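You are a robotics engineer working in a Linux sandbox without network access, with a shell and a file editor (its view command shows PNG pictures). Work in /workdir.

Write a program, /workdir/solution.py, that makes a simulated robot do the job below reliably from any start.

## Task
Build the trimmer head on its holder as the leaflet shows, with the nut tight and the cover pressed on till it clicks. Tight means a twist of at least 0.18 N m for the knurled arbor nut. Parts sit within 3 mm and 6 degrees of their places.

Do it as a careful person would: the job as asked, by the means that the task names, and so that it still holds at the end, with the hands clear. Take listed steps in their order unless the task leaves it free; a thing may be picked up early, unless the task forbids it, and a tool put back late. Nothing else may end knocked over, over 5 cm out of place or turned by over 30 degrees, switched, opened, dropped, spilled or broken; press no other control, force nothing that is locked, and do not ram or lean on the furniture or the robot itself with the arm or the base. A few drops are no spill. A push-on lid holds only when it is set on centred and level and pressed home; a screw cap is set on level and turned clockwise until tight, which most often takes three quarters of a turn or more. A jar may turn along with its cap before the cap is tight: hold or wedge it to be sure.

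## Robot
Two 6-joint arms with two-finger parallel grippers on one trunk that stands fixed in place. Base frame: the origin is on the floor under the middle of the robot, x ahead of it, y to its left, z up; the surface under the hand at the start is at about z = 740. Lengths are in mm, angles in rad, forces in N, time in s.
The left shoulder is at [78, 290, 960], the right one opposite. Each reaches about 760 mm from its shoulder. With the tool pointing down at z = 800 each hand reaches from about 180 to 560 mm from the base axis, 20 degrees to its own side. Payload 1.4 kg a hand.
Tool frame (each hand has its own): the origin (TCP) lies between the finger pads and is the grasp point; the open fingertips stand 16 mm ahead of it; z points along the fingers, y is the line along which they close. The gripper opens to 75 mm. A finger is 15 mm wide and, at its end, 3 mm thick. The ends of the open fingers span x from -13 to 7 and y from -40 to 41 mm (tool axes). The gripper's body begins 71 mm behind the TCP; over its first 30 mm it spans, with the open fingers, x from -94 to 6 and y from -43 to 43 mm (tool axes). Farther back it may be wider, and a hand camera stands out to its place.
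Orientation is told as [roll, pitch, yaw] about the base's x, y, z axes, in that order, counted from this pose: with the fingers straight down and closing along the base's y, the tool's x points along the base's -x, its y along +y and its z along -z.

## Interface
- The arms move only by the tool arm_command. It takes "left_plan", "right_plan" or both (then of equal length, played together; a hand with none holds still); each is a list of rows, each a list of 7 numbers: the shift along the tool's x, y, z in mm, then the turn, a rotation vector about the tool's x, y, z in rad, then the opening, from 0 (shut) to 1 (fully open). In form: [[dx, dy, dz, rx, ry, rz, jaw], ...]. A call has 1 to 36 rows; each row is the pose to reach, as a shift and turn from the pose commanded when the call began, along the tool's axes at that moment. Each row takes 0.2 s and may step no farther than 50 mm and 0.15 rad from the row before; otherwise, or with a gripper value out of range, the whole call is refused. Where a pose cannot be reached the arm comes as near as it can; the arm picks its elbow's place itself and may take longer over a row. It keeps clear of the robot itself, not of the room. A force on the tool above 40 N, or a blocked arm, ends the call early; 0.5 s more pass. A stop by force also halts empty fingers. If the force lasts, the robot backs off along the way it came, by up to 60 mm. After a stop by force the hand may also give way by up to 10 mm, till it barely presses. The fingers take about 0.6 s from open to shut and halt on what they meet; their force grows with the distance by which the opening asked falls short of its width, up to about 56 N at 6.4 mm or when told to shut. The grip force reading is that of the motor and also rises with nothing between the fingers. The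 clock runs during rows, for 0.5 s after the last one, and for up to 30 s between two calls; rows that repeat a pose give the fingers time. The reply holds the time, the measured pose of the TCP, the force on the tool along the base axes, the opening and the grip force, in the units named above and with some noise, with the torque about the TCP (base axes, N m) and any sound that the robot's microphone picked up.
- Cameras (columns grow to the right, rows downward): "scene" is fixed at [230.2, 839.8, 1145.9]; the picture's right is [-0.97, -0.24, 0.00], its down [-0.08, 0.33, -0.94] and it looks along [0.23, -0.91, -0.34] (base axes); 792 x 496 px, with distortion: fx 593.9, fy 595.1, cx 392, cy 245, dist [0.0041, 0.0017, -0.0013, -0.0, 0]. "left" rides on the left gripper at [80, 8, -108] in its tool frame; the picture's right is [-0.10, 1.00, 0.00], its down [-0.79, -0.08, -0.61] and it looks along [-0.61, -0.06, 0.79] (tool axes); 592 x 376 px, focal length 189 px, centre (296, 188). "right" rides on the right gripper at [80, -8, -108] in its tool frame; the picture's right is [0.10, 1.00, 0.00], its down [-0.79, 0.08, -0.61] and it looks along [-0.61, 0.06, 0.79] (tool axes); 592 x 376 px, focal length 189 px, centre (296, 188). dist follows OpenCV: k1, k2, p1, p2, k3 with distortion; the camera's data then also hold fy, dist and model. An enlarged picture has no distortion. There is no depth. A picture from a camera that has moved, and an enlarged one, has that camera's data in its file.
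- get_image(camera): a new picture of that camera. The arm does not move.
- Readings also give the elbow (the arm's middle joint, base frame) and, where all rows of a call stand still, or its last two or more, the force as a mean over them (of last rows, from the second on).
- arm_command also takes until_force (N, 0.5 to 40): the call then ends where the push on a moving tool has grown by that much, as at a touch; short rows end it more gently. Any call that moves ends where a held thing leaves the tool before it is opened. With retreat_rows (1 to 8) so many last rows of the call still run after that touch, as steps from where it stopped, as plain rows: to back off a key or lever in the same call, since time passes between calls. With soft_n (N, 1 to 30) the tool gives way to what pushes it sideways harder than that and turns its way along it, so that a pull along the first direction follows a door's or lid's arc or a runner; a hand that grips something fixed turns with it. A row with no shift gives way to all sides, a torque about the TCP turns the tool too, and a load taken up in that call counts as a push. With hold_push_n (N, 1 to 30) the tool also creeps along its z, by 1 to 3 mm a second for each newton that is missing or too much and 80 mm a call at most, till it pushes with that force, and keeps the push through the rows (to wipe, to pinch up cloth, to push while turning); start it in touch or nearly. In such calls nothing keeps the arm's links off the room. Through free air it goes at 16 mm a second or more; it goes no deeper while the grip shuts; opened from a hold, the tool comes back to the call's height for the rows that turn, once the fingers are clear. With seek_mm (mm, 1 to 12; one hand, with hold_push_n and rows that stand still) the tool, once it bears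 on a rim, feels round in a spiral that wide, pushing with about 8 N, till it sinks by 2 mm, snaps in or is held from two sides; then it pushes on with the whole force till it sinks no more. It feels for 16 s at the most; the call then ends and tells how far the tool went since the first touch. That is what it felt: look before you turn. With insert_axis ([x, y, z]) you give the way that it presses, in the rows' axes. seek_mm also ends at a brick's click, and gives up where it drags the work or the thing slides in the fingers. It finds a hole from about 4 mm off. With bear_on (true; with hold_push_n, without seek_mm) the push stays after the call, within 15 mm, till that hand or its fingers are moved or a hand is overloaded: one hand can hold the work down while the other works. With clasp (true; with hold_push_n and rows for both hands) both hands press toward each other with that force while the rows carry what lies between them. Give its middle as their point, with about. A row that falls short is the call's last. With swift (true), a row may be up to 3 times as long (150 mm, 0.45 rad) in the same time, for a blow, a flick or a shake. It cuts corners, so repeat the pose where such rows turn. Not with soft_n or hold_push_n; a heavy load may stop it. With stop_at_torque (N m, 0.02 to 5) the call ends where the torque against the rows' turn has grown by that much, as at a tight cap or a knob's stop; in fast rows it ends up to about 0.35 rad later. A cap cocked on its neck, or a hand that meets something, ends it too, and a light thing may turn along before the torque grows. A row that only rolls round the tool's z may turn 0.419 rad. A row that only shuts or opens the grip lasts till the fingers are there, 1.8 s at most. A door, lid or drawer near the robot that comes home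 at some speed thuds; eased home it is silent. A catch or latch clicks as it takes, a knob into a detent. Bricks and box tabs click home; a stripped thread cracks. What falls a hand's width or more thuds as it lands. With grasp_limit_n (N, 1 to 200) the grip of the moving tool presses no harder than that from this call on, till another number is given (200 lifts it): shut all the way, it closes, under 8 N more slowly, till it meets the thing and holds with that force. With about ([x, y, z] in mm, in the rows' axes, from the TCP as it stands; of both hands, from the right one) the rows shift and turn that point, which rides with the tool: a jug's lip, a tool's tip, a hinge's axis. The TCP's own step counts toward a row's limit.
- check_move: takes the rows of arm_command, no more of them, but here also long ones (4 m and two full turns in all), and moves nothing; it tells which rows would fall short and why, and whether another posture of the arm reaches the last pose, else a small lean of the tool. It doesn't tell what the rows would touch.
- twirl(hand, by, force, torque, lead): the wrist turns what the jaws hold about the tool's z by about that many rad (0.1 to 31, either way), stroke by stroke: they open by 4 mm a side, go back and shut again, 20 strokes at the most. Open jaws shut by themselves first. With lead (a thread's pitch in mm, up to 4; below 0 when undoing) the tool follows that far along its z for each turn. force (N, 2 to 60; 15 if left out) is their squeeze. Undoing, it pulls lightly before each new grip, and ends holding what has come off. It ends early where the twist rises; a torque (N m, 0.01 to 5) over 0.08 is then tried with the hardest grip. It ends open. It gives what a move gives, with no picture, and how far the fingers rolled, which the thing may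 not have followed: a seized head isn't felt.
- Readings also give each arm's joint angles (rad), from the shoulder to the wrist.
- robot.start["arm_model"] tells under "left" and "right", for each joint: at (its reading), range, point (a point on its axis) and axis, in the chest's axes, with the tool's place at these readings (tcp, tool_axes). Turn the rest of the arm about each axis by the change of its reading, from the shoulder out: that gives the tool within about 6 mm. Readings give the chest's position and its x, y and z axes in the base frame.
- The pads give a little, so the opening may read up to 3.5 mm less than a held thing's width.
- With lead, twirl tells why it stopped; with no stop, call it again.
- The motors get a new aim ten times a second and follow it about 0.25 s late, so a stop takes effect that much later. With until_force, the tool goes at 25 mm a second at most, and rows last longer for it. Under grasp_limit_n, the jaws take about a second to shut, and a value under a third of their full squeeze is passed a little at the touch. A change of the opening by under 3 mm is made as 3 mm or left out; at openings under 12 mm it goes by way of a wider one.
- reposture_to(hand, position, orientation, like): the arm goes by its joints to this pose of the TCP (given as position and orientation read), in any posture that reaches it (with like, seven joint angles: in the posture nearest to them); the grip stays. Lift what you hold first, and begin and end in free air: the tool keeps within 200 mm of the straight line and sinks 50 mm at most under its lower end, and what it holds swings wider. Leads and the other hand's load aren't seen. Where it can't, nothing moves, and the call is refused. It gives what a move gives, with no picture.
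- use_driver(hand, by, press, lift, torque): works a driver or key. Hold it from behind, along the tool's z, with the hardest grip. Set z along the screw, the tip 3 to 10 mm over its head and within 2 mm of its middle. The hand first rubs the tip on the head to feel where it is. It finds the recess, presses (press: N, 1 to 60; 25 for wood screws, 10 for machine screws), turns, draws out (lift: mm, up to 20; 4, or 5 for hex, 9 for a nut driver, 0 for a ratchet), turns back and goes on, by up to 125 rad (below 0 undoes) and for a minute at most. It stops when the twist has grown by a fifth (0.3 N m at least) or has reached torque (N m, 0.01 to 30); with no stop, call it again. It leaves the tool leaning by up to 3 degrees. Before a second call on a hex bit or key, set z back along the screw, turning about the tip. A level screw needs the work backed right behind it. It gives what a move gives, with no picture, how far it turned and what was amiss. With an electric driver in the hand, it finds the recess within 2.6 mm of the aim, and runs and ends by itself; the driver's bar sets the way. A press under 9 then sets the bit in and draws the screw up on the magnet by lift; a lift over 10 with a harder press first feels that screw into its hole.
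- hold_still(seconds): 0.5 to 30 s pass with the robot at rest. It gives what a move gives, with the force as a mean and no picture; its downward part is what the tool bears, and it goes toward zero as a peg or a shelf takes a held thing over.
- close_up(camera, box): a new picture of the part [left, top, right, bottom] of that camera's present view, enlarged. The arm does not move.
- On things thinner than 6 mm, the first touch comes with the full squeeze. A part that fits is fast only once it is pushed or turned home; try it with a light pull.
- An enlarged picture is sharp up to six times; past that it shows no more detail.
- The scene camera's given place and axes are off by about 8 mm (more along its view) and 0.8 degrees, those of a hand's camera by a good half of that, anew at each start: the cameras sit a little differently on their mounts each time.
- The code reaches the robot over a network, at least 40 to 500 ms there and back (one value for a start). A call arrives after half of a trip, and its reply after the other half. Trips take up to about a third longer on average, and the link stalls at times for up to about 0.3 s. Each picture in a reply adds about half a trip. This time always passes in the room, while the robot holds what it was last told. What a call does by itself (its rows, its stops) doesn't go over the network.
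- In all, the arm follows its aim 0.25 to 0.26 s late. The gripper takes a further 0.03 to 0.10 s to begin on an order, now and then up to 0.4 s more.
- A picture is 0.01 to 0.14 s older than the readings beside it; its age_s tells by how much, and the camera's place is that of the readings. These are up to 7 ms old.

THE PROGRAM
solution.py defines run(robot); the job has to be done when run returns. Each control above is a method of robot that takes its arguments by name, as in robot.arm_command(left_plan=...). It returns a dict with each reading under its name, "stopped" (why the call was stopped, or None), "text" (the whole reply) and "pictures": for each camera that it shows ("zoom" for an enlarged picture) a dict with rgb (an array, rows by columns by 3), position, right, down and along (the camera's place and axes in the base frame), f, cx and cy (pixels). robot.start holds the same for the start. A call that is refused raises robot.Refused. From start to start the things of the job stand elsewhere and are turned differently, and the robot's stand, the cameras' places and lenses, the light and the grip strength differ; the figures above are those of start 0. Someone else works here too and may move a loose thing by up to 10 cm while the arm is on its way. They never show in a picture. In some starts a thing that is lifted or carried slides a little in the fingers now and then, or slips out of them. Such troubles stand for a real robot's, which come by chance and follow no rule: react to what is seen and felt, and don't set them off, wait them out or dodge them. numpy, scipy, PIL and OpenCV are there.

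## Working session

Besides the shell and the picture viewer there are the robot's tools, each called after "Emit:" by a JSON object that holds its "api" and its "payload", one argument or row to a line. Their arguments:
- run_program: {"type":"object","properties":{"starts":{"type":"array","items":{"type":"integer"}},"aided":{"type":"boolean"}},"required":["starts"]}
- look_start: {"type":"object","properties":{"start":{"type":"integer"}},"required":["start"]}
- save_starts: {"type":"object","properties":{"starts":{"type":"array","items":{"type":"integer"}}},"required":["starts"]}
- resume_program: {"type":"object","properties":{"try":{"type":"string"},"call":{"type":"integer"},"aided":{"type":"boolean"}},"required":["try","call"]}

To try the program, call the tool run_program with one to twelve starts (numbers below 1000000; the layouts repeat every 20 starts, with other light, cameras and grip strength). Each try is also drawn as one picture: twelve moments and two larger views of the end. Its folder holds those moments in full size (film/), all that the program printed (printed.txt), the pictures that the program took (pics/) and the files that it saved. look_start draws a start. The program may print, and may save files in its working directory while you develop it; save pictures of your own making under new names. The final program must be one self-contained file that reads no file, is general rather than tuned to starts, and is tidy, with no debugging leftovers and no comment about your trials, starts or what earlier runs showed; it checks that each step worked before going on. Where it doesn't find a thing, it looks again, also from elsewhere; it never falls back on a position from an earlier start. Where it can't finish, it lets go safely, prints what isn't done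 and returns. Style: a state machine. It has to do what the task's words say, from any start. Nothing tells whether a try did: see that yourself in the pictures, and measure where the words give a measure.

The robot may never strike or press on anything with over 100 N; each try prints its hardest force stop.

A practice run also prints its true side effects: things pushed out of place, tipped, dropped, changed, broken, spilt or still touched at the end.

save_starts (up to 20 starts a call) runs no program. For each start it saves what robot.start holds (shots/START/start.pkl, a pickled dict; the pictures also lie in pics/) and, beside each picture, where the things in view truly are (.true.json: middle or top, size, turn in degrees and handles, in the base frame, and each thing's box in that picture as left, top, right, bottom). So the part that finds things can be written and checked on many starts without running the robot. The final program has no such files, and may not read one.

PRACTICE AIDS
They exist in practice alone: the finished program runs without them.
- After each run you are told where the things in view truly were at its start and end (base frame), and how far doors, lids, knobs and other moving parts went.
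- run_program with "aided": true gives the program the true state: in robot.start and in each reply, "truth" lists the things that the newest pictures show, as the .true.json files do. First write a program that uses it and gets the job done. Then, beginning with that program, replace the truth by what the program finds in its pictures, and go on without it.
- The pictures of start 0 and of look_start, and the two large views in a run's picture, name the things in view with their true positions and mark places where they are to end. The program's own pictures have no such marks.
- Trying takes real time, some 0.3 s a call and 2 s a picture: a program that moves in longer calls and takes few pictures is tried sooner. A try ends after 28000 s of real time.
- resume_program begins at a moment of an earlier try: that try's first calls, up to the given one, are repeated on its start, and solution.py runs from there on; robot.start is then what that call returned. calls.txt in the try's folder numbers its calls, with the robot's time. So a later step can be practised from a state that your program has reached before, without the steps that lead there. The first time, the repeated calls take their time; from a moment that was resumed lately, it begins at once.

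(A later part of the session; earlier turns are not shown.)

```bash
cd /workdir && cat src/40_vision.py src/45_camera.py
```

```text
# ---------------------------------------------------------------- fitting shapes to pictures

EDGE_FLOOR, EDGE_FULL = 3.0, 12.0


def edge_quality(strength):
    excess = np.maximum(strength - EDGE_FLOOR, 0)
    return excess / (excess + EDGE_FULL)


class Node:
    """A pose in a tree of frames. Its six unknowns are shifts along and turns about its own axes."""

    units = np.repeat([1, DEG], 3)

    def __init__(self, local, parent=None, shape=None):
        self.local, self.parent, self.shape = local, parent, shape

    @property
    def pose(self):
        return self.local if self.parent is None else self.parent.pose @ self.local

    def chain(self):
        return [self] + (self.parent.chain() if self.parent else [])

    def twists(self):
        """For each unknown a column: how the base's origin moves and how things turn with it."""
        pose = self.pose
        axes = pose[:3, :3]
        return np.block([[axes, np.cross(pose[:3, 3], axes.T).T], [np.zeros((3, 3)), axes]])

    def nudge(self, step):
        self.local = self.local @ as_frame(step)


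class View:
    """One picture, tied to the node of the camera that took it."""

    def __init__(self, picture, node):
        self.node, self.rgb = node, np.asarray(picture["rgb"])
        self.f, self.centre = picture["f"], np.array([picture["cx"], picture["cy"]]) - 0.5
        self.size = np.array(self.rgb.shape[1::-1])
        self.tones = np.sqrt(self.rgb.astype(np.float32) + 6) * 16
        self.levels = {}

    def project(self, points):
        local = apply(inv(self.node.pose), points)
        depth = np.maximum(local[..., 2:], 1e-3)
        return self.centre + self.f * local[..., :2] / depth, depth[..., 0]

    def scale(self, thing):
        """Pixels to the mm at the thing."""
        return self.f / max(self.project(apply(thing.pose, thing.shape.middle))[1], 30)

    def within(self, pixels, border=0.0):
        return np.all((pixels >= border) & (pixels <= self.size - 1 - border), axis=-1)

    def smoothed(self, blur):
        if blur not in self.levels:
            self.levels[blur] = cv2.GaussianBlur(self.tones, (0, 0), blur)
        return self.levels[blur]

    def outline(self, thing, others=(), step=4.0, limit=500):
        """The visible edge points of a thing in its own frame, and their normals in the picture."""
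        pose, eye = thing.pose, self.node.pose[:3, 3]
        spacing = max(step / self.scale(thing), thing.shape.radius * 25 / limit)
        points, along = thing.shape.contour(apply(inv(pose), eye), spacing)
        world = apply(pose, points)
        pixels, depth = self.project(world)
        tangents = (self.project(apply(pose, points + along * 0.1))[0] - pixels) * depth[:, None] / self.f * 10
        length = np.linalg.norm(tangents, axis=1)
        keep = self.within(pixels, 3) & (depth > 10) & (length > 0.25)
        for other in dict.fromkeys([thing, *others]):
            back = inv(other.pose)
            keep[keep] = ~other.shape.hides(apply(back, eye), apply(back, world[keep]))
        return points[keep], tangents[keep, ::-1] * [1, -1] / length[keep, None]

    def profiles(self, pixels, normals, reach, blur):
        """The strength of the edge at each offset along the normals, and those offsets."""
        step = max(0.5, blur / 2)
        offsets = np.arange(-np.ceil(reach / step) - 2, np.ceil(reach / step) + 3) * step
        line = pixels[:, None] + offsets[:, None] * normals[:, None]
        tangents = normals[:, None, ::-1] * [1, -1]
        left, middle, right = (
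            cv2.remap(self.smoothed(blur), (line + tangents * k * (0.7 + blur)).astype(np.float32), None,
                      cv2.INTER_CUBIC, borderMode=cv2.BORDER_REPLICATE) for k in (-1, 0, 1))
        mean = (left + middle + right) / 3
        across = np.linalg.norm(mean[:, 2:] - mean[:, :-2], axis=2) / (2 * step)
        along = np.linalg.norm(right - left, axis=2)[:, 1:-1] / (2 * (0.7 + blur))
        return across * across ** 2 / (across ** 2 + 4 * along ** 2 + 1e-6) * (0.6 + blur), offsets[1:-1]

    def colours(self, pixels):
        u, v = pixels[self.within(pixels)].astype(int).T
        return self.smoothed(1.4)[v, u]

    def tinted(self, kind, pose):
        """The share of a part's picture that has its colour."""
        corners = self.project(apply(pose, kind.shape.vertices))[0]
        mask = np.zeros(self.rgb.shape[:2], np.uint8)
        cv2.fillConvexPoly(mask, cv2.convexHull(np.clip(corners, -1e4, 1e4).astype(np.int32)), 1)
        return float(kind.tint(*self.rgb[mask > 0].T.astype(float)).sum() / max(mask.sum(), 1))

    def edge_maps(self, shrink):
        """For eight directions, how much each place of the shrunken picture looks like such an edge."""
        if ("maps", shrink) not in self.levels:
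            size = np.round(self.size / shrink).astype(int)
            small = cv2.GaussianBlur(cv2.resize(self.tones, size, interpolation=cv2.INTER_AREA), (0, 0), 0.6)
            gx, gy = (cv2.Sobel(small, -1, *order) / 8 for order in ((1, 0), (0, 1)))
            slopes = [np.linalg.norm(gx * np.cos(a) + gy * np.sin(a), axis=2) for a in np.arange(8) * np.pi / 8]
            maps = [edge_quality(1.4 * (slopes[k] - 1.5 * slopes[k - 4])).astype(np.float32) for k in range(8)]
            maps = [cv2.GaussianBlur(m, (0, 0), 0.7) - 0.7 * cv2.GaussianBlur(m, (0, 0), 4) for m in maps]
            maps = np.pad(np.array(maps)[:, 1:-1, 1:-1], ((0, 0), (1, 1), (1, 1)))
            self.levels["maps", shrink] = maps, size / self.size
        return self.levels["maps", shrink]


class Match:
    """The edges found near a thing's outline in one view."""

    def __init__(self, view, thing, others, reach):
        self.view, self.thing = view, thing
        blur = 0.8 if reach < 9 else 1.4 if reach < 25 else 2.4
        self.points, self.normals = view.outline(thing, others)
        self.pixels = view.project(apply(thing.pose, self.points))[0]
        if not len(self.points):
            self.offsets = self.quality = np.zeros((0, 1))
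            return
        strength, offsets = view.profiles(self.pixels, self.normals, reach, blur)
        before, peak, after = strength[:, :-2], strength[:, 1:-1], strength[:, 2:]
        quality = edge_quality(peak) * ((peak >= before) & (peak > after))
        fine = np.clip((before - after) / (2 * (before - 2 * peak + after) - 1e-9), -0.5, 0.5)
        best = np.argsort(-quality, axis=1)[:, :6]
        self.quality = np.take_along_axis(quality, best, 1)
        self.offsets = np.take_along_axis(offsets[1:-1] + fine * (offsets[1] - offsets[0]), best, 1)

    def residuals(self, width):
        """Each point's distance to its likely edge, and its weight."""
        self.world = apply(self.thing.pose, self.points)
        pixels, self.depth = self.view.project(self.world)
        gaps = self.offsets - np.sum((pixels - self.pixels) * self.normals, axis=1)[:, None]
        likely = self.quality * np.exp(-0.5 * (gaps / width) ** 2)
        total = likely.sum(1)
        self.support = likely.max(1)
        return (likely * gaps).sum(1) / (total + 1e-9), total / (total + 0.25)

    def slopes(self):
        """How the residuals change with each point's place in the base frame."""
        camera = self.view.node.pose
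        local = apply(inv(camera), self.world)
        inward = -np.sum(self.normals * local[:, :2], axis=1) / self.depth
        return (np.c_[self.normals, inward] * self.view.f / self.depth[:, None]) @ camera[:3, :3].T


class Belief:
    """A Kalman filter over the unknowns of many nodes, fed with the edges in pictures."""

    def __init__(self):
        self.blocks, self.covariance = {}, np.zeros((0, 0))

    def assume(self, node, spread):
        """Forget what was learnt of the node's error and give it this spread (mm and degrees)."""
        if node not in self.blocks:
            self.blocks[node] = slice(len(self.covariance), len(self.covariance) + 6)
            self.covariance = np.pad(self.covariance, (0, 6))
        self.covariance[self.blocks[node]] = self.covariance[:, self.blocks[node]] = 0
        self.loosen(node, np.maximum(spread, 1e-3))

    def loosen(self, node, spread):
        self.covariance[self.blocks[node], self.blocks[node]] += np.diag((spread * node.units) ** 2)

    def remember(self):
        return self.covariance.copy(), {node: dict(vars(node)) for node in self.blocks}

    def recall(self, memory):
        self.covariance = memory[0].copy()
        for node, state in memory[1].items():
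            vars(node).update(state)

    def twists(self, thing, seen_from):
        """How the thing moves against another node with each unknown."""
        twists = np.zeros((6, len(self.covariance)))
        for sign, end in ((1, thing), (-1, seen_from)):
            for node in end.chain():
                if node in self.blocks:
                    twists[:, self.blocks[node]] += sign * node.twists()
        return twists

    def observe(self, view, thing, pose):
        """Learn that the thing shows in the view about where it would at this pose."""
        here, there = (apply(T, thing.shape.middle) for T in (thing.pose, pose))
        ray = there - view.node.pose[:3, 3]
        across = np.linalg.svd(ray[None])[2][1:]
        rows = np.c_[across, np.cross(here, across)] @ self.twists(thing, view.node)
        gain = self.covariance @ rows.T @ np.linalg.inv(rows @ self.covariance @ rows.T + np.eye(2) * 1.2 ** 2)
        self.correct(gain @ across @ (there - here))
        self.covariance = self.covariance - gain @ rows @ self.covariance

    def correct(self, step):
        for node, block in self.blocks.items():
            node.nudge(step[block])

    def doubt(self, view, thing):
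        """The spread, in pixels, of where the thing shows in the view."""
        world = apply(thing.pose, thing.shape.middle + np.r_[np.eye(3), -np.eye(3)] * thing.shape.radius / 2)
        twists, camera = self.twists(thing, view.node), view.node.pose
        across = [np.c_[np.tile(axis, (6, 1)), np.cross(world, axis)] @ twists for axis in camera[:3, :2].T]
        variance = sum(np.sum(rows @ self.covariance * rows, axis=1).mean() for rows in across)
        return np.sqrt(variance) * view.f / max(view.project(world)[1].mean(), 50)

    def fit(self, pairs, others=(), widest=np.inf):
        """Move the nodes till the outlines of the (view, thing) pairs lie on edges; gives each one's support.

        The others may hide the things. Edges are sought no farther than widest (mm) from an outline."""
        scales = [view.scale(thing) for view, thing in pairs]
        doubts = [min(2 * self.doubt(*pair), widest * scale, 60) for pair, scale in zip(pairs, scales)]
        stiffness, moved = np.linalg.inv(self.covariance), np.zeros(len(self.covariance))
        for shrink in (1, 2.3, 5, 12, 30):
            finest = [max(0.5 * scale, 2.5) for scale in scales]
            spans = np.maximum(np.array(doubts) / shrink, finest)
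            matches = [Match(view, thing, others, 1.3 * span) for (view, thing), span in zip(pairs, spans)]
            for part in (0.6, 0.5, 0.4, 0.3, 0.25, 0.25):
                normal, pull = stiffness.copy(), -stiffness @ moved
                for match, span in zip(matches, spans):
                    width = max(span * part, 0.7)
                    gaps, weights = match.residuals(width)
                    weights = weights / (width ** 2 * (2 + weights.sum() / 100))
                    slopes = match.slopes()
                    rows = np.c_[slopes, np.cross(match.world, slopes)]
                    twists = self.twists(match.thing, match.view.node)
                    normal += twists.T @ (rows.T @ (rows * weights[:, None])) @ twists
                    pull += twists.T @ (rows.T @ (gaps * weights))
                step = np.linalg.solve(normal, pull)
                moved += step
                self.correct(step)
            if np.all(spans <= finest):
                break
        covariance = np.linalg.inv(normal)
        self.covariance = (covariance + covariance.T) / 2
        return [float(match.support.sum() / max(len(match.support), 15)) for match in matches]


def own_share(pixels, normals):
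    """Weights under which edges that fall on one line of the picture count only once."""
    gaps = pixels[:, None] - pixels
    distances = np.linalg.norm(gaps, axis=2)
    spacing = np.median(np.diagonal(distances, 1))
    across = np.sum(gaps * normals[:, None], axis=2)
    overlap = np.maximum(1 - distances / (2.5 * spacing + 1), 0) * np.exp(-across ** 2 / 2) * (normals @ normals.T) ** 4
    return np.minimum((2.5 + 1 / spacing) / overlap.sum(1), 1.2)


def evidence(view, thing, others):
    """How many of the picture's edges the thing explains where it is."""
    match = Match(view, thing, others, 3.0)
    if len(match.points) < 12:
        return 0.0
    match.residuals(max(0.15 * view.scale(thing), 0.7))
    return float(own_share(match.pixels / 3, match.normals) @ (match.support - 0.05))


def scan(view, thing, reach, yaws=(0.0,), others=(), grain=1.0, level=True):
    """Try the thing at offsets, level or else across the view; gives each turn's best score and pose, best first."""
    start, camera = thing.pose, view.node.pose
    maps, factor = view.edge_maps(max(1.0, np.round(grain * view.scale(thing) * 1.5) / 2))
    steps = np.arange(-reach, reach + grain / 2, grain)
    offsets = np.stack(np.meshgrid(steps, steps, [0.0]), -1).reshape(-1, 3)
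    if not level:
        ray = apply(start, thing.shape.middle) - camera[:3, 3]
        offsets = offsets @ np.linalg.svd(ray[None])[2][::-1]
    shifts = (offsets @ camera[:3, :3]).astype(np.float32).T[:, :, None]
    found, count = [], 8.0
    for yaw in yaws:
        pose = frame(start[:3, 3], rot((0, 0, yaw)) @ start[:3, :3])
        points, normals = view.outline(Node(pose, shape=thing.shape), others, step=2.0, limit=200)
        count += len(points) / len(yaws)
        if len(points) < 12:
            found.append((0.0, pose))
            continue
        directions = np.round(np.arctan2(normals[:, 1], normals[:, 0]) * 8 / np.pi).astype(int) % 8
        x, y, depth = apply(inv(camera) @ pose, points).astype(np.float32).T[:, None] + shifts
        u, v = (np.clip((along * view.f / np.maximum(depth, 1) + middle + 0.5) * k, 0, size - 1).astype(int)
                for along, middle, k, size in zip((x, y), view.centre, factor, maps.shape[:0:-1]))
        scores = maps[directions, v, u] @ own_share(view.project(apply(pose, points))[0] * factor, normals)
        found.append((float(scores.max()), frame(offsets[scores.argmax()]) @ pose))
    return [(score / count, pose) for score, pose in sorted(found, key=lambda entry: -entry[0])]


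def distinct(found, apart):
    """The poses of the best-scoring entries, without those that are not apart from a better one."""
    poses = []
    for _, pose in sorted(found, key=lambda entry: -entry[0]):
        if all(apart(pose, other) for other in poses):
            poses.append(pose)
    return poses


class Camera(Node):
    def __init__(self, name, picture, local, parent=None):
        super().__init__(local, parent)
        self.name, self.whole = name, View(picture, self)

    def box(self, robot, middle, zoom):
        """An enlarged picture around a pixel of the whole view."""
        half = self.whole.size / np.clip(zoom, 1.05, 6) / 2
        middle = np.clip(middle, half, self.whole.size - half)
        reply = robot.close_up(camera=self.name, box=np.r_[middle - half, middle + half].tolist())
        return View(reply["pictures"]["zoom"], self)

    def frame_in(self, robot, points, margin):
        """The closest picture of these points and so many mm around them; None if they are out of sight."""
        pixels, depth = self.whole.project(points)
        if depth.min() < 20 or not self.whole.within(pixels.mean(0)):
            return None
        border = margin * self.whole.f / depth.mean()
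        low, high = np.maximum(pixels.min(0) - border, 0), np.minimum(pixels.max(0) + border, self.whole.size)
        return self.box(robot, (low + high) / 2, (self.whole.size / (high - low)).min())
```

```bash
cd /workdir && cat src/50_arm.py
```

```text
# ---------------------------------------------------------------- the arms

SHOULDER = np.array([60.0, 300.0, 960.0])
UPPER_ARM, FOREARM, ELBOW_KINK = 264.0, np.hypot(245, 60), np.arctan2(60, 245)
WRIST_TO_TCP = np.array([44.0, 0.0, 166.3])
JOINT_LOW = np.array([-2.5, -1.5, ELBOW_KINK + 0.1, -1.5, 0.1, -2.0])
JOINT_HIGH = np.array([2.9, 2.0, 3.0, 1.5, 3.05, 2.0])
STIFFNESS = np.array([80, 80, 80, 10, 10, 10]) * 1000.0   # N mm / rad
TRAIL = np.array([4.5, 10, 9, 8, 7, 6]) * 1e-3            # rad by which friction holds a joint behind its aim
PLAY = np.array([2.5, 0, 0, 0, 0, 0]) * 1e-3              # rad by which a link trails its motor
SHAKE = np.array([14, 28, -28, 32, 30, 25]) * 1e-3         # rad of shaking that frees each joint
ROW_LIMIT = np.array([45.0, 0.14])                        # mm and rad in one row of a plan
FULL_GAP = 75.0
PINCH = np.array([-1.5, 0.0, 12.0])                       # the spot of the fingertips that takes a part


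class Trouble(Exception):
    """A step did not go as it should."""


def forward(side, joints):
    """The tool's pose at these joint angles, and each joint's twist."""
    s = SIDE[side]
    links = ((frame(SHOULDER * [1, s, 1]), (0, 0, -s)), (shift(20), (0, 1, 0)), (shift(z=UPPER_ARM), (0, 1, 0)),
             (shift(-60, 0, 245), (0, 1, 0)), (frame((0, 0, 74), [[-1, 0, 0], [0, 0, s], [0, s, 0]]), (s, 0, 0)),
             (np.eye(4), (0, 0, s)))
    pose, points, axes = np.eye(4), [], []
    for (link, axis), angle in zip(links, joints):
        pose = pose @ link @ turn(*np.multiply(axis, angle))
        points.append(pose[:3, 3])
        axes.append(pose[:3, :3] @ axis)
    return pose @ frame(DOWN @ WRIST_TO_TCP, DOWN), np.c_[np.cross(points, axes), axes].T


def jacobian(side, joints, point):
    """How each joint shifts a point of the tool's frame."""
    pose, twists = forward(side, joints)
    return twists[:3] + np.cross(twists[3:].T, apply(pose, point)).T


def inverse(side, pose):
    """The joint angles for a tool pose, elbow up; the elbow comes out straight where it is too far."""
    s = SIDE[side]
    x, y, z = apply(pose, -WRIST_TO_TCP) - SHOULDER * [1, s, 1]
    bearing = np.arctan2(y, x)
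    wrist = rot((0, 0, -bearing)) @ pose[:3, :3] @ DOWN
    pitch = np.arctan2(wrist[0, 2], wrist[2, 2])
    out, up = np.hypot(x, y) - 20 + 74 * np.sin(pitch), z + 74 * np.cos(pitch)
    bend = np.arccos(np.clip((out ** 2 + up ** 2 - UPPER_ARM ** 2 - FOREARM ** 2) / (2 * UPPER_ARM * FOREARM), -1, 1))
    shoulder = np.arctan2(out, up) - np.arctan2(FOREARM * np.sin(bend), UPPER_ARM + FOREARM * np.cos(bend))
    elbow = bend + ELBOW_KINK
    return np.array([-s * bearing, shoulder, elbow, np.pi + pitch - shoulder - elbow,
                     np.pi / 2 - s * np.arcsin(np.clip(wrist[1, 2], -1, 1)), s * np.arctan2(wrist[1, 0], wrist[1, 1])])


def leaning(place, yaw, lean):
    """The tool's pose with its pinch at the place, closing level, the fingers leaning away along the yaw."""
    return frame(place, rot((0, 0, yaw)) @ rot((0, -lean, 0)) @ DOWN) @ frame(-PINCH)


def camera_pose(picture):
    u, _, v = np.linalg.svd(np.c_[picture["right"], picture["down"], picture["along"]])
    return frame(picture["position"], u @ v)


def read_pose(reply, side):
    axes = Rotation.from_euler("xyz", reply[side + "_orientation"]).as_matrix() @ DOWN
    return frame(reply[side + "_position"], axes)


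class Hand(Node):
    """A tool's true pose: that of the read joint angles plus offsets, which are its unknowns."""

    units = np.full(6, DEG)

    def __init__(self, side, joints):
        super().__init__(None)
        self.side, self.joints, self.offsets, self.slack = side, joints, np.zeros(6), np.zeros(6)
        self.nudge(0)

    def twists(self):
        return self.joint_twists

    def nudge(self, step):
        self.offsets = self.offsets + step
        self.local, self.joint_twists = forward(self.side, self.joints + self.offsets + self.slack)

    def follow(self, joints, shaken=False):
        self.slack = np.clip(self.slack + self.joints - joints, -PLAY, PLAY) * (not shaken)
        self.joints = joints
        self.nudge(0)


class Arm:
    """Moves one hand to true poses, making up for the joints' offsets, sag, friction and play."""

    def __init__(self, robot, side, belief):
        self.robot, self.side, self.belief = robot, side, belief
        pose, picture = read_pose(robot.start, side), robot.start["pictures"][side]
        self.hand = Hand(side, inverse(side, pose))
        self.camera = Camera(side, picture, inv(pose) @ camera_pose(picture), self.hand)
        self.fingers = [Node(np.eye(4), self.hand, FINGER) for _ in range(2)]
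        self.body = Node(np.eye(4), self.hand, BODY)
        belief.assume(self.hand, (1, 1, 1, 2, 2, 2))
        belief.assume(self.camera, (3.5, 3.5, 8, 0.5, 0.5, 0.5))
        self.aim, self.sag, self.empty_sag = self.hand.joints, np.zeros(6), np.zeros(6)
        self.opening, self.parked, self.clicked = FULL_GAP, False, False
        self.note(robot.start)

    @property
    def pose(self):
        return self.hand.pose

    def note(self, reply):
        """Take in the readings of a reply."""
        joints = inverse(self.side, read_pose(reply, self.side))
        moved = np.abs(joints - self.hand.joints)
        self.belief.loosen(self.hand, (np.minimum(moved / 2, 0.002) + 0.004 * moved + 0.0002) / DEG)
        self.hand.follow(joints)
        self.gap = reply[self.side + "_finger_gap"]
        self.force = np.array(reply.get(self.side + "_mean force", reply[self.side + "_wrist_force"]))
        self.torque = np.array(reply[self.side + "_torque"])
        self.clicked |= bool(re.search("heard.*(snap|click)", reply["text"]))
        self.fingers[0].local = shift(y=self.gap / 2)
        self.fingers[1].local = shift(y=-self.gap / 2) @ np.diag([1.0, -1, 1, 1])

    def joints_for(self, pose):
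        return inverse(self.side, pose) - self.hand.offsets

    def leeway(self, pose):
        """How far, in rad, the tightest joint is from its limit at this pose."""
        joints = inverse(self.side, pose)
        both = np.array([joints, joints - self.hand.offsets])
        return min((both - JOINT_LOW).min(), (JOINT_HIGH - both).min())

    def strain(self, joints, point, force):
        """The change of aim that makes a point of the tool's frame press with this force (N)."""
        return jacobian(self.side, joints, point).T @ force / STIFFNESS

    def at_ease(self):
        """The aim at which no joint is urged to move."""
        return self.hand.joints + self.sag

    def stride(self, one, other):
        """The shift and the turn of the tool between two sets of joint angles."""
        step = as_vector(inv(forward(self.side, one)[0]) @ forward(self.side, other)[0])
        return np.linalg.norm(step.reshape(2, 3), axis=1)

    def play(self, aims, rest=2, **options):
        """Run through these joint aims, one to a row, and stay on the last for so many more rows."""
        path = [self.aim]
        for aim in np.clip(list(aims) + [aims[-1]] * rest, JOINT_LOW, JOINT_HIGH):
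            path += list(np.linspace(path[-1], aim, int((self.stride(path[-1], aim) / ROW_LIMIT).max()) + 2)[1:])
        for batch in np.array_split(path[1:], (len(path) + 34) // 36):
            origin = inv(forward(self.side, self.aim)[0])
            rows = [[*as_vector(origin @ forward(self.side, aim)[0]).tolist(), self.opening / FULL_GAP] for aim in batch]
            reply = self.robot.arm_command(**{self.side + "_plan": rows}, **options)
            self.aim, self.parked = batch[-1], False
            self.note(reply)
            if reply["stopped"]:
                self.aim = self.hand.joints
                raise Trouble(reply["stopped"])

    def follow(self, path, push=0.0, point=PINCH, rest=2):
        """Run through these joint angles, aiming ahead by what each joint will trail, and push down by so many N."""
        DEV.before = self.hand.joints  #DEV
        ways = np.tanh(np.diff([self.hand.joints + self.hand.slack, *path], axis=0) / 0.0005)
        strains = [self.strain(joints, point, -push * UP) for joints in path]
        self.play(np.array(path) + self.sag + ways * (TRAIL + PLAY) + strains, rest)
        DEV.track(self, "follow", path, ways, push, rest)  #DEV
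        if np.abs(path[-1] - self.hand.joints).max() > 0.25:
            raise Trouble("the arm is not where it was sent")

    def learn_sag(self, joints, gain):
        """Take it to heart by how much the joints have missed these angles."""
        self.sag = np.clip(self.sag + gain * (joints - self.hand.joints), -0.02, 0.02)

    def go(self, pose, pace=30.0, straight=False, **options):
        """Go to a pose at so many mm a row, evenly in the joints or else in a straight line."""
        if self.leeway(pose) < 0:
            raise Trouble("a pose is out of reach")
        start = self.pose
        first, last = self.joints_for(start), self.joints_for(pose)

        def along(part):
            return self.joints_for(blend(start, pose, part)) if straight else first + (last - first) * part

        samples = [along(part) for part in np.linspace(0, 1, 7)]
        count = int(6 * max((self.stride(a, b) / (pace, 0.1)).max() for a, b in zip(samples, samples[1:]))) + 1
        self.follow([along((k + 1) / count) for k in range(count)], **options)

    def rise(self, height, pace=12.0):
        self.go(shift(z=height) @ self.pose, pace, straight=True)

    def swing(self, point):
        """How a point of the tool moves for each mm that the shoulder lets it sink, and the shoulder's turn for that."""
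        column = jacobian(self.side, self.hand.joints, point)[:, 1]
        return column / -column[2], 1 / -column[2]

    def settle(self, pose, point, above, within):
        """Bring a point of the tool's frame to where the shoulder alone would lower it to its place at the pose.

        Joints that stick cannot be nudged finely, so they are shaken round their aims, ever less, till they rest there.
        Tells whether the arm had to move."""
        goal = apply(pose, point)
        for tried in range(8):
            here = apply(self.pose, point)
            slope, height = self.swing(point)[0], here[2] - goal[2]
            miss = np.linalg.norm(here + slope * height - goal)
            askew = np.linalg.norm(rotvec(pose[:3, :3] @ self.pose[:3, :3].T))
            if miss < within * (1 + tried / 8) and abs(height - above) < 1.2 + above / 3 and askew < 1.2 * DEG:
                break
            joints, slack = self.joints_for(shift(*(-slope * above)) @ pose), self.hand.slack
            self.play([joints + self.sag + SHAKE * (-1) ** k * (1 - k / 14) for k in range(15)], rest=1)
            DEV.track(self, "shake", [joints], None, 0, 1)  #DEV
            self.belief.loosen(self.hand, np.abs(slack) / DEG)
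            self.hand.follow(self.hand.joints, shaken=True)
            self.learn_sag(joints, 0.4)
        DEV.log("   settle", tried, "h %.1f" % height, (here + slope * height - goal)[:2], self.sag * 1000)  #DEV
        return tried > 0

    def sink(self, point, depth):
        """Lower a point of the tool by the shoulder alone, so that the other joints stay as they are."""
        shoulder = np.eye(6)[1]
        start, angle = self.at_ease() + shoulder * TRAIL, self.swing(point)[1] * depth
        self.play([start + shoulder * angle * part for part in np.linspace(0, 1, int(abs(depth) / 2.5) + 2)], rest=3)

    def bear(self, point, push, wiggle=0.0):
        """Press a point of the tool down, and all round sideways, by so many N."""
        forces = [(0, 0, -push * part) for part in (0.3, 0.6, 0.85, 1, 1)]
        if wiggle:
            sizes = wiggle * np.r_[np.linspace(0.3, 1, 13), 0.8, 0.5, 0.2, 0]
            forces += [(size * np.cos(k * np.pi / 3), size * np.sin(k * np.pi / 3), -push) for k, size in enumerate(sizes)]
        self.play([self.at_ease() + self.strain(self.hand.joints, point, force) for force in forces], rest=3)

    def relax(self):
        for _ in range(2):
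            self.play([self.at_ease()])

    def set_gap(self, gap, **options):
        self.opening = float(np.clip(gap, 0, FULL_GAP))
        self.play([self.at_ease()], rest=3, **options)

    def park_pose(self):
        return leaning((410, SHOULDER[1] * SIDE[self.side], 1195), 0, 70 * DEG)

    def park_by_joints(self):
        """Go to the park pose in a way that also makes the commanded pose known."""
        pose = self.park_pose()
        joints = inverse(self.side, pose)
        reply = self.robot.reposture_to(
            hand=self.side, position=pose[:3, 3].tolist(), like=np.insert(joints, 2, 0).tolist(),
            orientation=Rotation.from_matrix(pose[:3, :3] @ DOWN).as_euler("xyz").tolist())
        self.note(reply)
        self.aim, self.parked = joints, True
```

```bash
cd /workdir && cat src/60_bench.py
```

```text
# ---------------------------------------------------------------- what is where

SEEN = 0.15           # least support for a thing to count as seen in a picture
LYING = (25, 25, 0.15, 0.1, 0.1, 10)


class Part(Node):
    """A thing of the job; its parent is the bench, a hand or the holder, and None while it is not found."""

    def __init__(self, kind):
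        super().__init__(np.eye(4), None, kind.shape)
        self.kind = kind
        self.refuted = []       # places at which the scene's camera is no longer believed to see it

    @property
    def place(self):
        return self.pose[:3, 3]

    @property
    def points(self):
        return apply(self.pose, self.shape.vertices)

    def lose(self, place):
        """It has turned out not to be at this place."""
        self.refuted.append(place)
        self.parent = None


class Workplace:
    """The cameras, the arms and the things, and the ways to see where they are."""

    def __init__(self, robot):
        self.robot, self.belief = robot, Belief()
        picture = robot.start["pictures"]["scene"]
        self.scene = Camera("scene", picture, camera_pose(picture))
        self.bench = Node(shift(z=BENCH_Z))
        self.belief.assume(self.scene, (7, 7, 16, 0.8, 0.8, 0.8))
        self.belief.assume(self.bench, (0, 0, 1.5, 0.1, 0.1, 0))
        self.arms = {side: Arm(robot, side, self.belief) for side in SIDE}
        self.holder = Part(HOLDER)
        self.parts = [Part(kind) for kind in (CUP, HOUSING, NUT, EYELET, EYELET, SPRING, SPOOL, COVER)]
        for part in [self.holder] + self.parts:
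            self.belief.assume(part, LYING)

    def known(self):
        return [part for part in [self.holder] + self.parts if part.parent]

    def blockers(self):
        return self.known() + [node for arm in self.arms.values() for node in arm.fingers + [arm.body]]

    def attach(self, part, parent, pose, spread):
        part.parent, part.local = parent, inv(parent.pose) @ pose
        self.belief.assume(part, spread)

    def measure(self, pairs, least=SEEN):
        """Refine the belief with those (view, thing) pairs that show well; gives each pair's support."""
        pairs = [(view, thing) for view, thing in pairs if view and len(view.outline(thing, self.blockers())[0]) > 9]
        supports, before = dict.fromkeys(pairs, 0.0), self.belief.remember()
        while pairs:
            for view, thing in pairs:
                doubt = self.belief.doubt(view, thing) / view.scale(thing)
                if doubt > 3:
                    reach = min(2.5 * doubt, 50)
                    score, pose = scan(view, thing, reach, others=self.blockers(), grain=max(reach / 35, 0.6), level=False)[0]
                    if score > 0.05:
                        self.belief.observe(view, thing, pose)
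            supports.update(zip(pairs, self.belief.fit(pairs, self.blockers(), widest=6)))
            if min(supports[pair] for pair in pairs) >= least:
                break
            pairs = [pair for pair in pairs if supports[pair] >= least]
            self.belief.recall(before)
        DEV.measured(self, supports)  #DEV
        return supports

    def look(self, arm, things, closely=None, fingers=False):
        """Measure things with the hand's camera and the scene's, one of them closely too; gives their best supports."""
        points = np.concatenate([thing.points for thing in things])
        tips = apply(arm.pose, [(0, y, z) for y in (-arm.gap / 2, arm.gap / 2) for z in (-20, 16)])
        views = [arm.camera.frame_in(self.robot, points, 12)]
        if closely:
            views.append(arm.camera.frame_in(self.robot, np.r_[closely.points, closely.points - 15 * UP], 10))
        pairs = list(product(views, things))
        view = self.scene.frame_in(self.robot, np.r_[tips, points], 12)
        supports = self.measure(pairs + [(view, thing) for thing in things + arm.fingers * fingers])
        return {thing: max([0] + [s for (_, seen), s in supports.items() if seen is thing]) for thing in things}

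    def sight_fingers(self, arm):
        """Learn how the hand's camera sits, from the fingers."""
        points = np.concatenate([apply(finger.pose, FINGER.vertices[:16]) for finger in arm.fingers])
        view = arm.camera.frame_in(self.robot, points, 15)
        supports = self.belief.fit([(view, finger) for finger in arm.fingers], arm.fingers)
        DEV.measured(self, {(view, f): s for f, s in zip(arm.fingers, supports)})  #DEV
        return min(supports)

    # ------------------------------------------------------------ searching

    def spots(self, around=None, reach=0.0):
        """Places on the bench, 60 mm apart, that a hand can get to; only those near a given place, if any."""
        grid = np.stack(np.meshgrid(np.arange(270, 760, 60), np.arange(-450, 451, 60), [BENCH_Z]), -1).reshape(-1, 3)
        keep = np.hypot(grid[:, 0] - SHOULDER[0], np.abs(grid[:, 1]) - SHOULDER[1]) < 740
        if around is not None:
            keep &= np.linalg.norm((grid - around)[:, :2], axis=1) < reach + 43
        return grid[keep]

    def pictures_of(self, camera, spots, zoom):
        """Enlarged pictures that together show all of these spots that the camera can see."""
        pixels, depth = camera.whole.project(spots)
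        pixels = pixels[camera.whole.within(pixels) & (depth > 30)]
        pixels = pixels[pixels[:, 1] < (camera.whole.size[1] if camera is self.scene else camera.whole.centre[1])]
        views, half = [], 0.42 * camera.whole.size / zoom
        while len(pixels):
            near = pixels[pixels[:, 0] <= pixels[:, 0].min() + 2 * half[0]]
            near = near[near[:, 1] <= near[:, 1].min() + 2 * half[1]]
            middle = (near.min(0) + near.max(0)) / 2
            views.append(camera.box(self.robot, middle, zoom))
            pixels = pixels[np.any(np.abs(pixels - middle) > half + 0.01, axis=1)]
        return views

    def stands_free(self, view, kind, pose):
        """Whether a part could stand here: apart from the other things, not behind one, with bench around it."""
        eye, middle = view.node.pose[:3, 3], apply(pose, [kind.shape.middle])
        if any(np.linalg.norm(other.place - pose[:3, 3]) < kind.radius + min(other.kind.radius, 55) - 3
               for other in self.known() if other.parent is self.bench):
            return False
        if kind.radius > 20:
            return True
        if any(other.shape.hides(apply(inv(other.pose), eye), apply(inv(other.pose), middle))[0]
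               for other in self.blockers()):
            return False
        angles = np.arange(16) * np.pi / 8
        ring = view.project(middle)[0] + np.c_[np.cos(angles), np.sin(angles)] * 24 * view.scale(Node(pose, shape=kind.shape))
        bench = view.colours(view.project(self.spots())[0])
        around = view.colours(ring)
        return len(bench) < 5 or np.sum(np.abs(around / np.median(bench, axis=0) - 1).max(1) < 0.13) >= 7

    def candidates(self, views, kind, spots):
        """Poses at which the views seem to show this kind of part, the likeliest first."""
        yaws = np.arange(-4, 5) * 8 * DEG if kind is HOLDER else kind.yaws(np.pi / 6) if kind.keyed else [0.0]
        found = []
        for spot in spots:
            view = min(views, key=lambda v: np.abs(v.project(spot)[0] / v.size - 0.5).max())
            pixel, depth = view.project(spot)
            if not view.within(pixel, -20):
                continue
            cells = [(0, 0)] if depth > 500 else oblong(15, 15)
            for x, y in cells:
                ghost = Node(frame(spot + (x, y, 0)), shape=kind.shape)
                score, pose = scan(view, ghost, 30 / len(cells) ** 0.5, yaws, self.blockers(), grain=1.5)[0]
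                if score > 0.04 and view.tinted(kind, pose) > kind.share and self.stands_free(view, kind, pose):
                    found.append((score, pose))
        DEV.log("candidates", kind.name, views[0].node.name, [(round(s, 2), p[:2, 3].round().tolist()) for s, p in sorted(found, key=lambda e: -e[0])[:5]])  #DEV
        return distinct(found, lambda one, other: np.linalg.norm((one - other)[:2, 3]) > 15)

    def confirm(self, part, camera, pose, reach=6.0):
        """Take a close picture of where the part may lie, and put it there in the belief if it shows."""
        kind, part.parent = part.kind, None
        view = camera.frame_in(self.robot, apply(pose, kind.shape.vertices), reach + 8)
        if not view:
            return False
        yaws = np.arange(-9, 9) * 1.5 * DEG if kind is HOLDER else kind.yaws(kind.period / (24 if kind.keyed else 8))
        guesses = distinct(scan(view, Node(pose, shape=kind.shape), reach, yaws, self.blockers(), grain=0.7),
                           lambda one, other: abs(wrap(heading(one) - heading(other), kind.period)) > kind.period / 10)
        before, fits = self.belief.remember(), []
        for guess in guesses[:5]:
            self.attach(part, self.bench, guess, LYING)
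            self.belief.observe(view, part, guess)
            support = self.belief.fit([(view, part)], self.blockers(), widest=max(kind.radius / 10, 2.5))[0]
            if support > kind.clear and view.tinted(kind, part.pose) > kind.share:
                fits.append((evidence(view, part, self.blockers()), self.belief.remember()))
            DEV.log("    guess", kind.name, "yaw %.0f support %.2f evidence %.1f tint %.2f" % (heading(part.pose) / DEG, support, evidence(view, part, self.blockers()), view.tinted(kind, part.pose)), part.place)  #DEV
            self.belief.recall(before)
        if fits:
            self.belief.recall(max(fits, key=lambda fit: fit[0])[1])
            DEV.measured(self, {(view, part): 1}, "confirmed")  #DEV
        return bool(fits)

    def search(self, parts, camera, spots):
        """Look for these parts around the spots, the big ones first; one that does not show stays as it was."""
        views = self.pictures_of(camera, spots, 2.0)
        for part in sorted(parts, key=lambda p: -p.kind.radius * p.kind.height) if views else []:
            before, part.parent = part.parent, None
            near = spots if part is not self.holder else spots[np.abs(spots[:, 1]) < 200]
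            poses = [pose for pose in self.candidates(views, part.kind, near) if camera is not self.scene
                     or all(np.linalg.norm(pose[:3, 3] - place) > 20 for place in part.refuted)]
            if not any(self.confirm(part, camera, pose) for pose in poses[:3]):
                part.parent = before

    # ------------------------------------------------------------ keeping clear

    def obstacles(self, without=None):
        """Upright cylinders (x, y, radius, top) around the things on the bench and the holder."""
        rows = [(*part.place[:2], part.kind.radius + 1, part.points[:, 2].max())
                for part in self.known() if part not in (without, self.holder) and not isinstance(part.parent, Hand)]
        if self.holder.parent:
            posts = [(0, 0, 27, 69), (0, 0, 43, 24), (0, 0, 66, 6), (45, 0, 19, 50), (75, 0, 19, 56), (105, 0, 19, 56)]
            posts += [(x, y, 16, 13) for x, y in oblong(44, 54)]
            rows += [(*apply(self.holder.pose, (x, y, 0))[:2], radius, BENCH_Z + top) for x, y, radius, top in posts]
        return np.array(rows).reshape(-1, 4)


def hand_spheres(gap):
    """Balls (x, y, z, radius) in the tool's frame that cover the low parts of a hand."""
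    finger = [(2, 2, 13, 4), (-5, 2, 13, 4), (2, 3, 0, 5), (-16, 3, 0, 5), (0, 6, -18, 8), (-32, 6, -18, 8),
              (-4, 13, -45, 13), (-45, 13, -42, 13), (-85, 13, -53, 13)]
    balls = [(x, side * (y + gap / 2), z, r) for x, y, z, r in finger for side in (1, -1)]
    balls += [(-4, y, -71, 14) for y in (-32, 0, 32)] + [(87, 0, -118, 22), (50, 0, -120, 12), (15, 0, -120, 12)]
    return np.array(balls, float)


def clearance(pose, balls, obstacles):
    """The least distance, in mm, from the balls at this pose of the tool to the obstacles."""
    centres = apply(pose, balls[:, :3])[:, None]
    aside = np.linalg.norm(centres[..., :2] - obstacles[:, :2], axis=2) - obstacles[:, 2]
    return float(np.min(np.maximum(aside, centres[..., 2] - obstacles[:, 3]) - balls[:, 3:], initial=100))
```

```bash
cd /workdir && sed -n 1,290p src/70_job.py
```

```text
# ---------------------------------------------------------------- the job

HOVER = 50.0          # height over a grip from which the part is looked at
SPARE = 22.0          # how much wider than a part the fingers open for it
NUT_LEAN = 37 * DEG
PITCH = 1.5
TIGHT = 0.25          # N m: the 0.18 that is asked and a margin
PATIENCE = 8          # setbacks with one part before the job is given up
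OVERVIEWS = (((500, 170), -10), ((440, 260), 5), ((560, 300), 0), ((420, 60), -35))


@dataclass
class Grasp:
    arm: Arm
    yaw: float          # of the hand as it takes the part
    lean: float
    aside: float        # where the pinch is along the closing line, from the part's axis
    skew: float         # by how much the closing fingers will turn the part
    seat_yaw: float     # of the hand as it puts the part in

    def pose(self, kind, foot, yaw):
        return leaning(foot + rot((0, 0, yaw)) @ (0, self.aside, kind.grip_height), yaw, self.lean)

    def resembles(self, other):
        return bool(other) and (other.arm, other.aside) == (self.arm, self.aside) and abs(other.yaw - self.yaw) < 15 * DEG


class Job:
    """A state machine: each state is a method that does its step, checks it and returns the next state."""

    def __init__(self, robot):
        self.robot, self.world = robot, Workplace(robot)
        self.todo = list(self.world.parts)
        self.calibrated = False
        self.begin_part()

    def begin_part(self):
        self.grasp = None       # how the part at hand is taken
        self.origin = None      # the hand's pose that took it off the bench
        self.fastened = False   # whether the nut was felt tight, or the cover heard to click
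        self.tried = []         # grasps that came to nothing
        self.setbacks = self.landings = 0

    @property
    def part(self):
        return self.todo[0]

    @property
    def arm(self):
        return self.grasp.arm

    def fitted(self, kind):
        return [part for part in self.world.parts if part.kind is kind and part not in self.todo]

    # ------------------------------------------------------------ getting about

    def travel(self, arm, goal, carrying=None):
        """Take the hand to the goal, as high over the things as it takes."""
        for other in self.world.arms.values():
            if other is not arm and not other.parked:
                self.park(other)
        self.cross(arm, goal, carrying)

    def park(self, arm):
        self.cross(arm, arm.park_pose())
        arm.park_by_joints()

    def park_both(self):
        for arm in self.world.arms.values():
            if not arm.parked:
                self.park(arm)

    def cross(self, arm, goal, carrying=None):
        balls, obstacles = hand_spheres(max(arm.gap, arm.opening)), self.world.obstacles()
        if carrying:
            rim = apply(carrying.local, carrying.shape.vertices[::3])
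            balls = np.r_[balls, np.c_[rim, np.zeros(len(rim))]]

        def raised(pose, level):
            pose = shift(z=max(level - pose[2, 3], 0)) @ pose
            inward = SHOULDER[:2] * (1, SIDE[arm.side]) - pose[:2, 3]
            steps = (shift(*(inward * part)) @ pose for part in np.arange(0, 0.5, 0.01))
            return next((step for step in steps if arm.leeway(step) > 0.08), pose)

        for level in np.arange(BENCH_Z + 90, BENCH_Z + 260, 10):
            ends = [raised(pose, level) for pose in (arm.pose, goal)]
            path = np.linspace(*(inverse(arm.side, pose) for pose in ends), 30)[1:-1]
            if min(clearance(forward(arm.side, joints)[0], balls, obstacles) for joints in path) > 20:
                break
        if ends[0][2, 3] > arm.pose[2, 3] + 3:
            arm.go(ends[0], 20, straight=True, rest=0)
        if ends[1][2, 3] > goal[2, 3] + 3:
            arm.go(ends[1], rest=1)
            arm.go(goal, 15, straight=True)
        else:
            arm.go(goal)

    # ------------------------------------------------------------ planning a grasp

    def seat_of(self, part):
        """The pose in which the part is home."""
        holder = self.world.holder.pose
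        if part.kind in (CUP, HOUSING, NUT, SPRING):
            return holder @ shift(z=part.kind.seat) @ turn(z=np.pi / 2)
        housing = self.fitted(HOUSING)[0]
        level = upright((*housing.place[:2], holder[2, 3] + part.kind.seat), heading(housing.pose))
        if part.kind is not EYELET:
            return level
        slots = sorted((level @ shift(x) for x in (45, -45)), key=lambda slot: slot[1, 3])
        taken = [eyelet.place for eyelet in self.fitted(EYELET)]
        return next(slot for slot in slots if all(np.linalg.norm(slot[:3, 3] - place) > 30 for place in taken))

    def plan(self, part, like=None):
        """The grasp that is easiest on the arm and keeps farthest from the other things; rather one like the given."""
        kind, seat = part.kind, self.seat_of(part)
        obstacles, balls = self.world.obstacles(without=part), hand_spheres(min(kind.grip_width + SPARE, FULL_GAP))

        def effort(arm, pose, lift):
            leeway = min(arm.leeway(pose), arm.leeway(shift(z=lift) @ pose))
            joints = inverse(arm.side, pose)
            return (np.inf if leeway < 0.1 else 0.3 / leeway) + (joints[4] - np.pi / 2) ** 2 + 0.4 * joints[5] ** 2

        def crowding(pose):
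            room = clearance(pose, balls, obstacles)
            return np.inf if room < 3 else 8 / room

        options = []
        yaws = np.arange(-120, 121, 6) * DEG
        for arm, lean, aside in product(self.world.arms.values(), np.arange(22, 50, 3) * DEG,
                                        {kind.grip_aside, -kind.grip_aside}):
            grasp = Grasp(arm, 0, lean, aside, 0, 0)

            def placing(yaw):
                return effort(arm, grasp.pose(kind, seat[:3, 3], yaw), kind.entry - kind.seat + 25)

            if not kind.keyed:
                best = min(yaws, key=placing)
                ways = [(yaw, 0, best) for yaw in yaws]
            else:
                across = heading(part.pose) + np.pi / 2
                skews = np.arange(-24, 25, 6) * DEG if kind is EYELET else [0]
                angles = [0] if kind is EYELET else np.arange(42, 139, 6) * DEG
                ways = [(wrap(across + angle + half + skew), skew, wrap(heading(seat) + np.pi / 2 + angle, np.pi))
                        for angle in angles for half in (0, np.pi) for skew in skews]
            for yaw, skew, seat_yaw in ways:
                pose = grasp.pose(kind, part.place, yaw)
                cost = 0.5 * effort(arm, pose, HOVER)
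                if cost < np.inf:
                    cost += crowding(pose) + placing(seat_yaw) + 2 * lean ** 2 + 4 * abs(skew)
                    option = Grasp(arm, yaw, lean, aside, skew, seat_yaw)
                    cost += 0.3 * sum(map(option.resembles, self.tried)) - 1.5 * option.resembles(like)
                    options.append((cost, option))
        cost, grasp = min(options, key=lambda option: option[0], default=(np.inf, None))
        if cost == np.inf:
            raise Trouble(f"no hand can get at the {kind.name}")
        DEV.log("plan", kind.name, grasp.arm.side, np.round([cost, grasp.yaw / DEG, grasp.lean / DEG, grasp.aside, grasp.skew / DEG, grasp.seat_yaw / DEG], 1))  #DEV
        return grasp

    def grip_pose(self):
        return self.grasp.pose(self.part.kind, self.part.place, self.grasp.yaw)

    def hover(self, spare):
        """Go over the part with the fingers open by so much more than its width."""
        self.arm.opening = min(self.part.kind.grip_width + spare, FULL_GAP)
        self.travel(self.arm, shift(z=HOVER) @ self.grip_pose())

    def hand_pose_for(self, height):
        """The hand's pose that has the held part over its seat, with its foot at this height on the holder."""
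        part = self.part
        seat = self.seat_of(part)
        yaw = self.grasp.seat_yaw + heading(leaning((0, 0, 0), 0, self.grasp.lean) @ part.local)
        if part.kind.keyed:
            yaw += wrap(heading(seat) - yaw, np.pi)
        return upright(seat[:3, 3] + UP * (height - part.kind.seat), yaw) @ inv(part.local)

    # ------------------------------------------------------------ how the part at hand stands

    def height(self):
        """How high the part's foot is on the holder."""
        return self.part.place[2] - self.world.holder.place[2]

    def miss(self):
        """How far the part's foot is from being over its seat."""
        return np.linalg.norm((self.part.place - self.seat_of(self.part)[:3, 3])[:2])

    def is_entered(self):
        return self.height() < self.part.kind.entry - 2

    def is_upright_over_seat(self):
        part = self.part
        twist = wrap(heading(part.pose) - heading(self.seat_of(part)), np.pi) * part.kind.keyed
        return self.miss() < 2.5 and tilt(part.pose) < 5 * DEG and abs(twist) < 5 * DEG

    def is_home(self):
        return self.is_upright_over_seat() and abs(self.height() - self.part.kind.seat) < 2

    def is_gripped(self):
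        return self.arm.opening == 0 and abs(self.arm.gap - self.part.kind.grip_width) < min(self.part.kind.grip_width / 2, 4)

    def sight(self, marks):
        """Measure the part along with these things; tells whether it shows, if need be some way from where it was."""
        world, part = self.world, self.part
        closely = part if marks and part.kind.radius < 20 else None
        for spread, least in (((0.3, 0.3, 0.3, 0.5, 0.5, 0.5), 1.25), ((4, 4, 4, 6, 6, 6), 0.9)):
            world.belief.loosen(part, np.array(spread))
            if world.look(self.arm, marks + [part], closely)[part] > least * part.kind.clear:
                return True
        return False

    def watch(self):
        """Measure the part against the holder."""
        if not self.sight([self.world.holder] + self.fitted(HOUSING)):
            raise Trouble(f"the {self.part.kind.name} is not where it should be")
        DEV.log("watch h %.1f" % self.height(), (self.part.place - self.seat_of(self.part)[:3, 3])[:2], "tilt %.1f" % (tilt(self.part.pose) / DEG), self.arm.force)  #DEV

    def seek(self, part):
        """Look for a thing with the hands' cameras, from one place after another."""
        world = self.world
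        for arm, ((x, y), yaw) in product(world.arms.values(), OVERVIEWS):
            if not part.parent:
                sign, arm.opening = SIDE[arm.side], FULL_GAP
                self.travel(arm, leaning((x, y * sign, BENCH_Z + 160), yaw * sign * DEG, 25 * DEG))
                world.search([part], arm.camera, world.spots(arm.pose[:3, 3], 230))
        if not part.parent:
            raise Trouble(f"the {part.kind.name} is nowhere to be seen")

    # ------------------------------------------------------------ states: getting ready

    def survey(self):
        world = self.world
        for arm in world.arms.values():
            arm.park_by_joints()
        world.search(world.parts + [world.holder], world.scene, world.spots())
        self.seek(world.holder)
        return self.calibrate

    def calibrate(self):
        """Each hand looks at its fingers and at the holder from two sides, which shows its true pose."""
        world, holder = self.world, self.world.holder
        for side in ("right", "left"):
            arm, sign = world.arms[side], SIDE[side]
            for (x, y, z), yaw, lean, gap in (((-45, 45, 150), -35, 28, FULL_GAP), ((-20, 10, 125), 5, 38, 20)):
                arm.opening = gap
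                self.travel(arm, leaning(holder.place + (x, y * sign, z), yaw * sign * DEG, lean * DEG))
                world.sight_fingers(arm)
                if world.look(arm, [holder], fingers=True)[holder] < SEEN:
                    holder.lose(holder.place)
                    raise Trouble(f"the {side} hand does not see the holder")
        self.calibrated = True
        return self.find

    # ------------------------------------------------------------ states: fetching a part

    def find(self):
        world, part = self.world, self.part
        if not part.parent:
            self.park_both()
            world.search(self.todo, world.scene, world.spots())
        if not part.parent and self.origin is not None and self.shows_on_seat():
            return self.check
        self.seek(part)
        return self.approach

    def shows_on_seat(self):
        """Whether a part that has left the hand lies at its seat."""
        world, part, seat = self.world, self.part, self.seat_of(self.part)
        self.arm.opening = FULL_GAP
        self.travel(self.arm, shift(z=HOVER + 10) @ self.grasp.pose(part.kind, seat[:3, 3], self.grasp.seat_yaw))
        for height in (part.kind.seat, (part.kind.seat + part.kind.entry) / 2, part.kind.entry):
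            world.attach(part, world.holder, shift(z=height - part.kind.seat) @ seat, (2, 2, 3, 3, 3, 3))
            if self.sight([world.holder] + self.fitted(HOUSING)):
                return True
        part.parent = None
        return False

    def approach(self):
        """Come down over the part in two stages, measuring it anew at each."""
        world, part, kind = self.world, self.part, self.part.kind
        self.grasp = self.plan(part)
        self.hover(SPARE)
        expected = part.pose
        if not world.confirm(part, self.arm.camera, expected, 14):
            part.lose(expected[:3, 3])
            raise Trouble(f"the {kind.name} is not where it was seen")
        world.look(self.arm, [part], fingers=True)
        before, self.grasp = self.grasp, self.plan(part, like=self.grasp)
        if not self.grasp.resembles(before):
            self.hover(SPARE)
        self.arm.go(shift(z=kind.height - kind.grip_height + 16) @ self.grip_pose(), 12, straight=True)
        world.belief.loosen(part, np.array((1, 1, 0, 0, 0, 3)))
```

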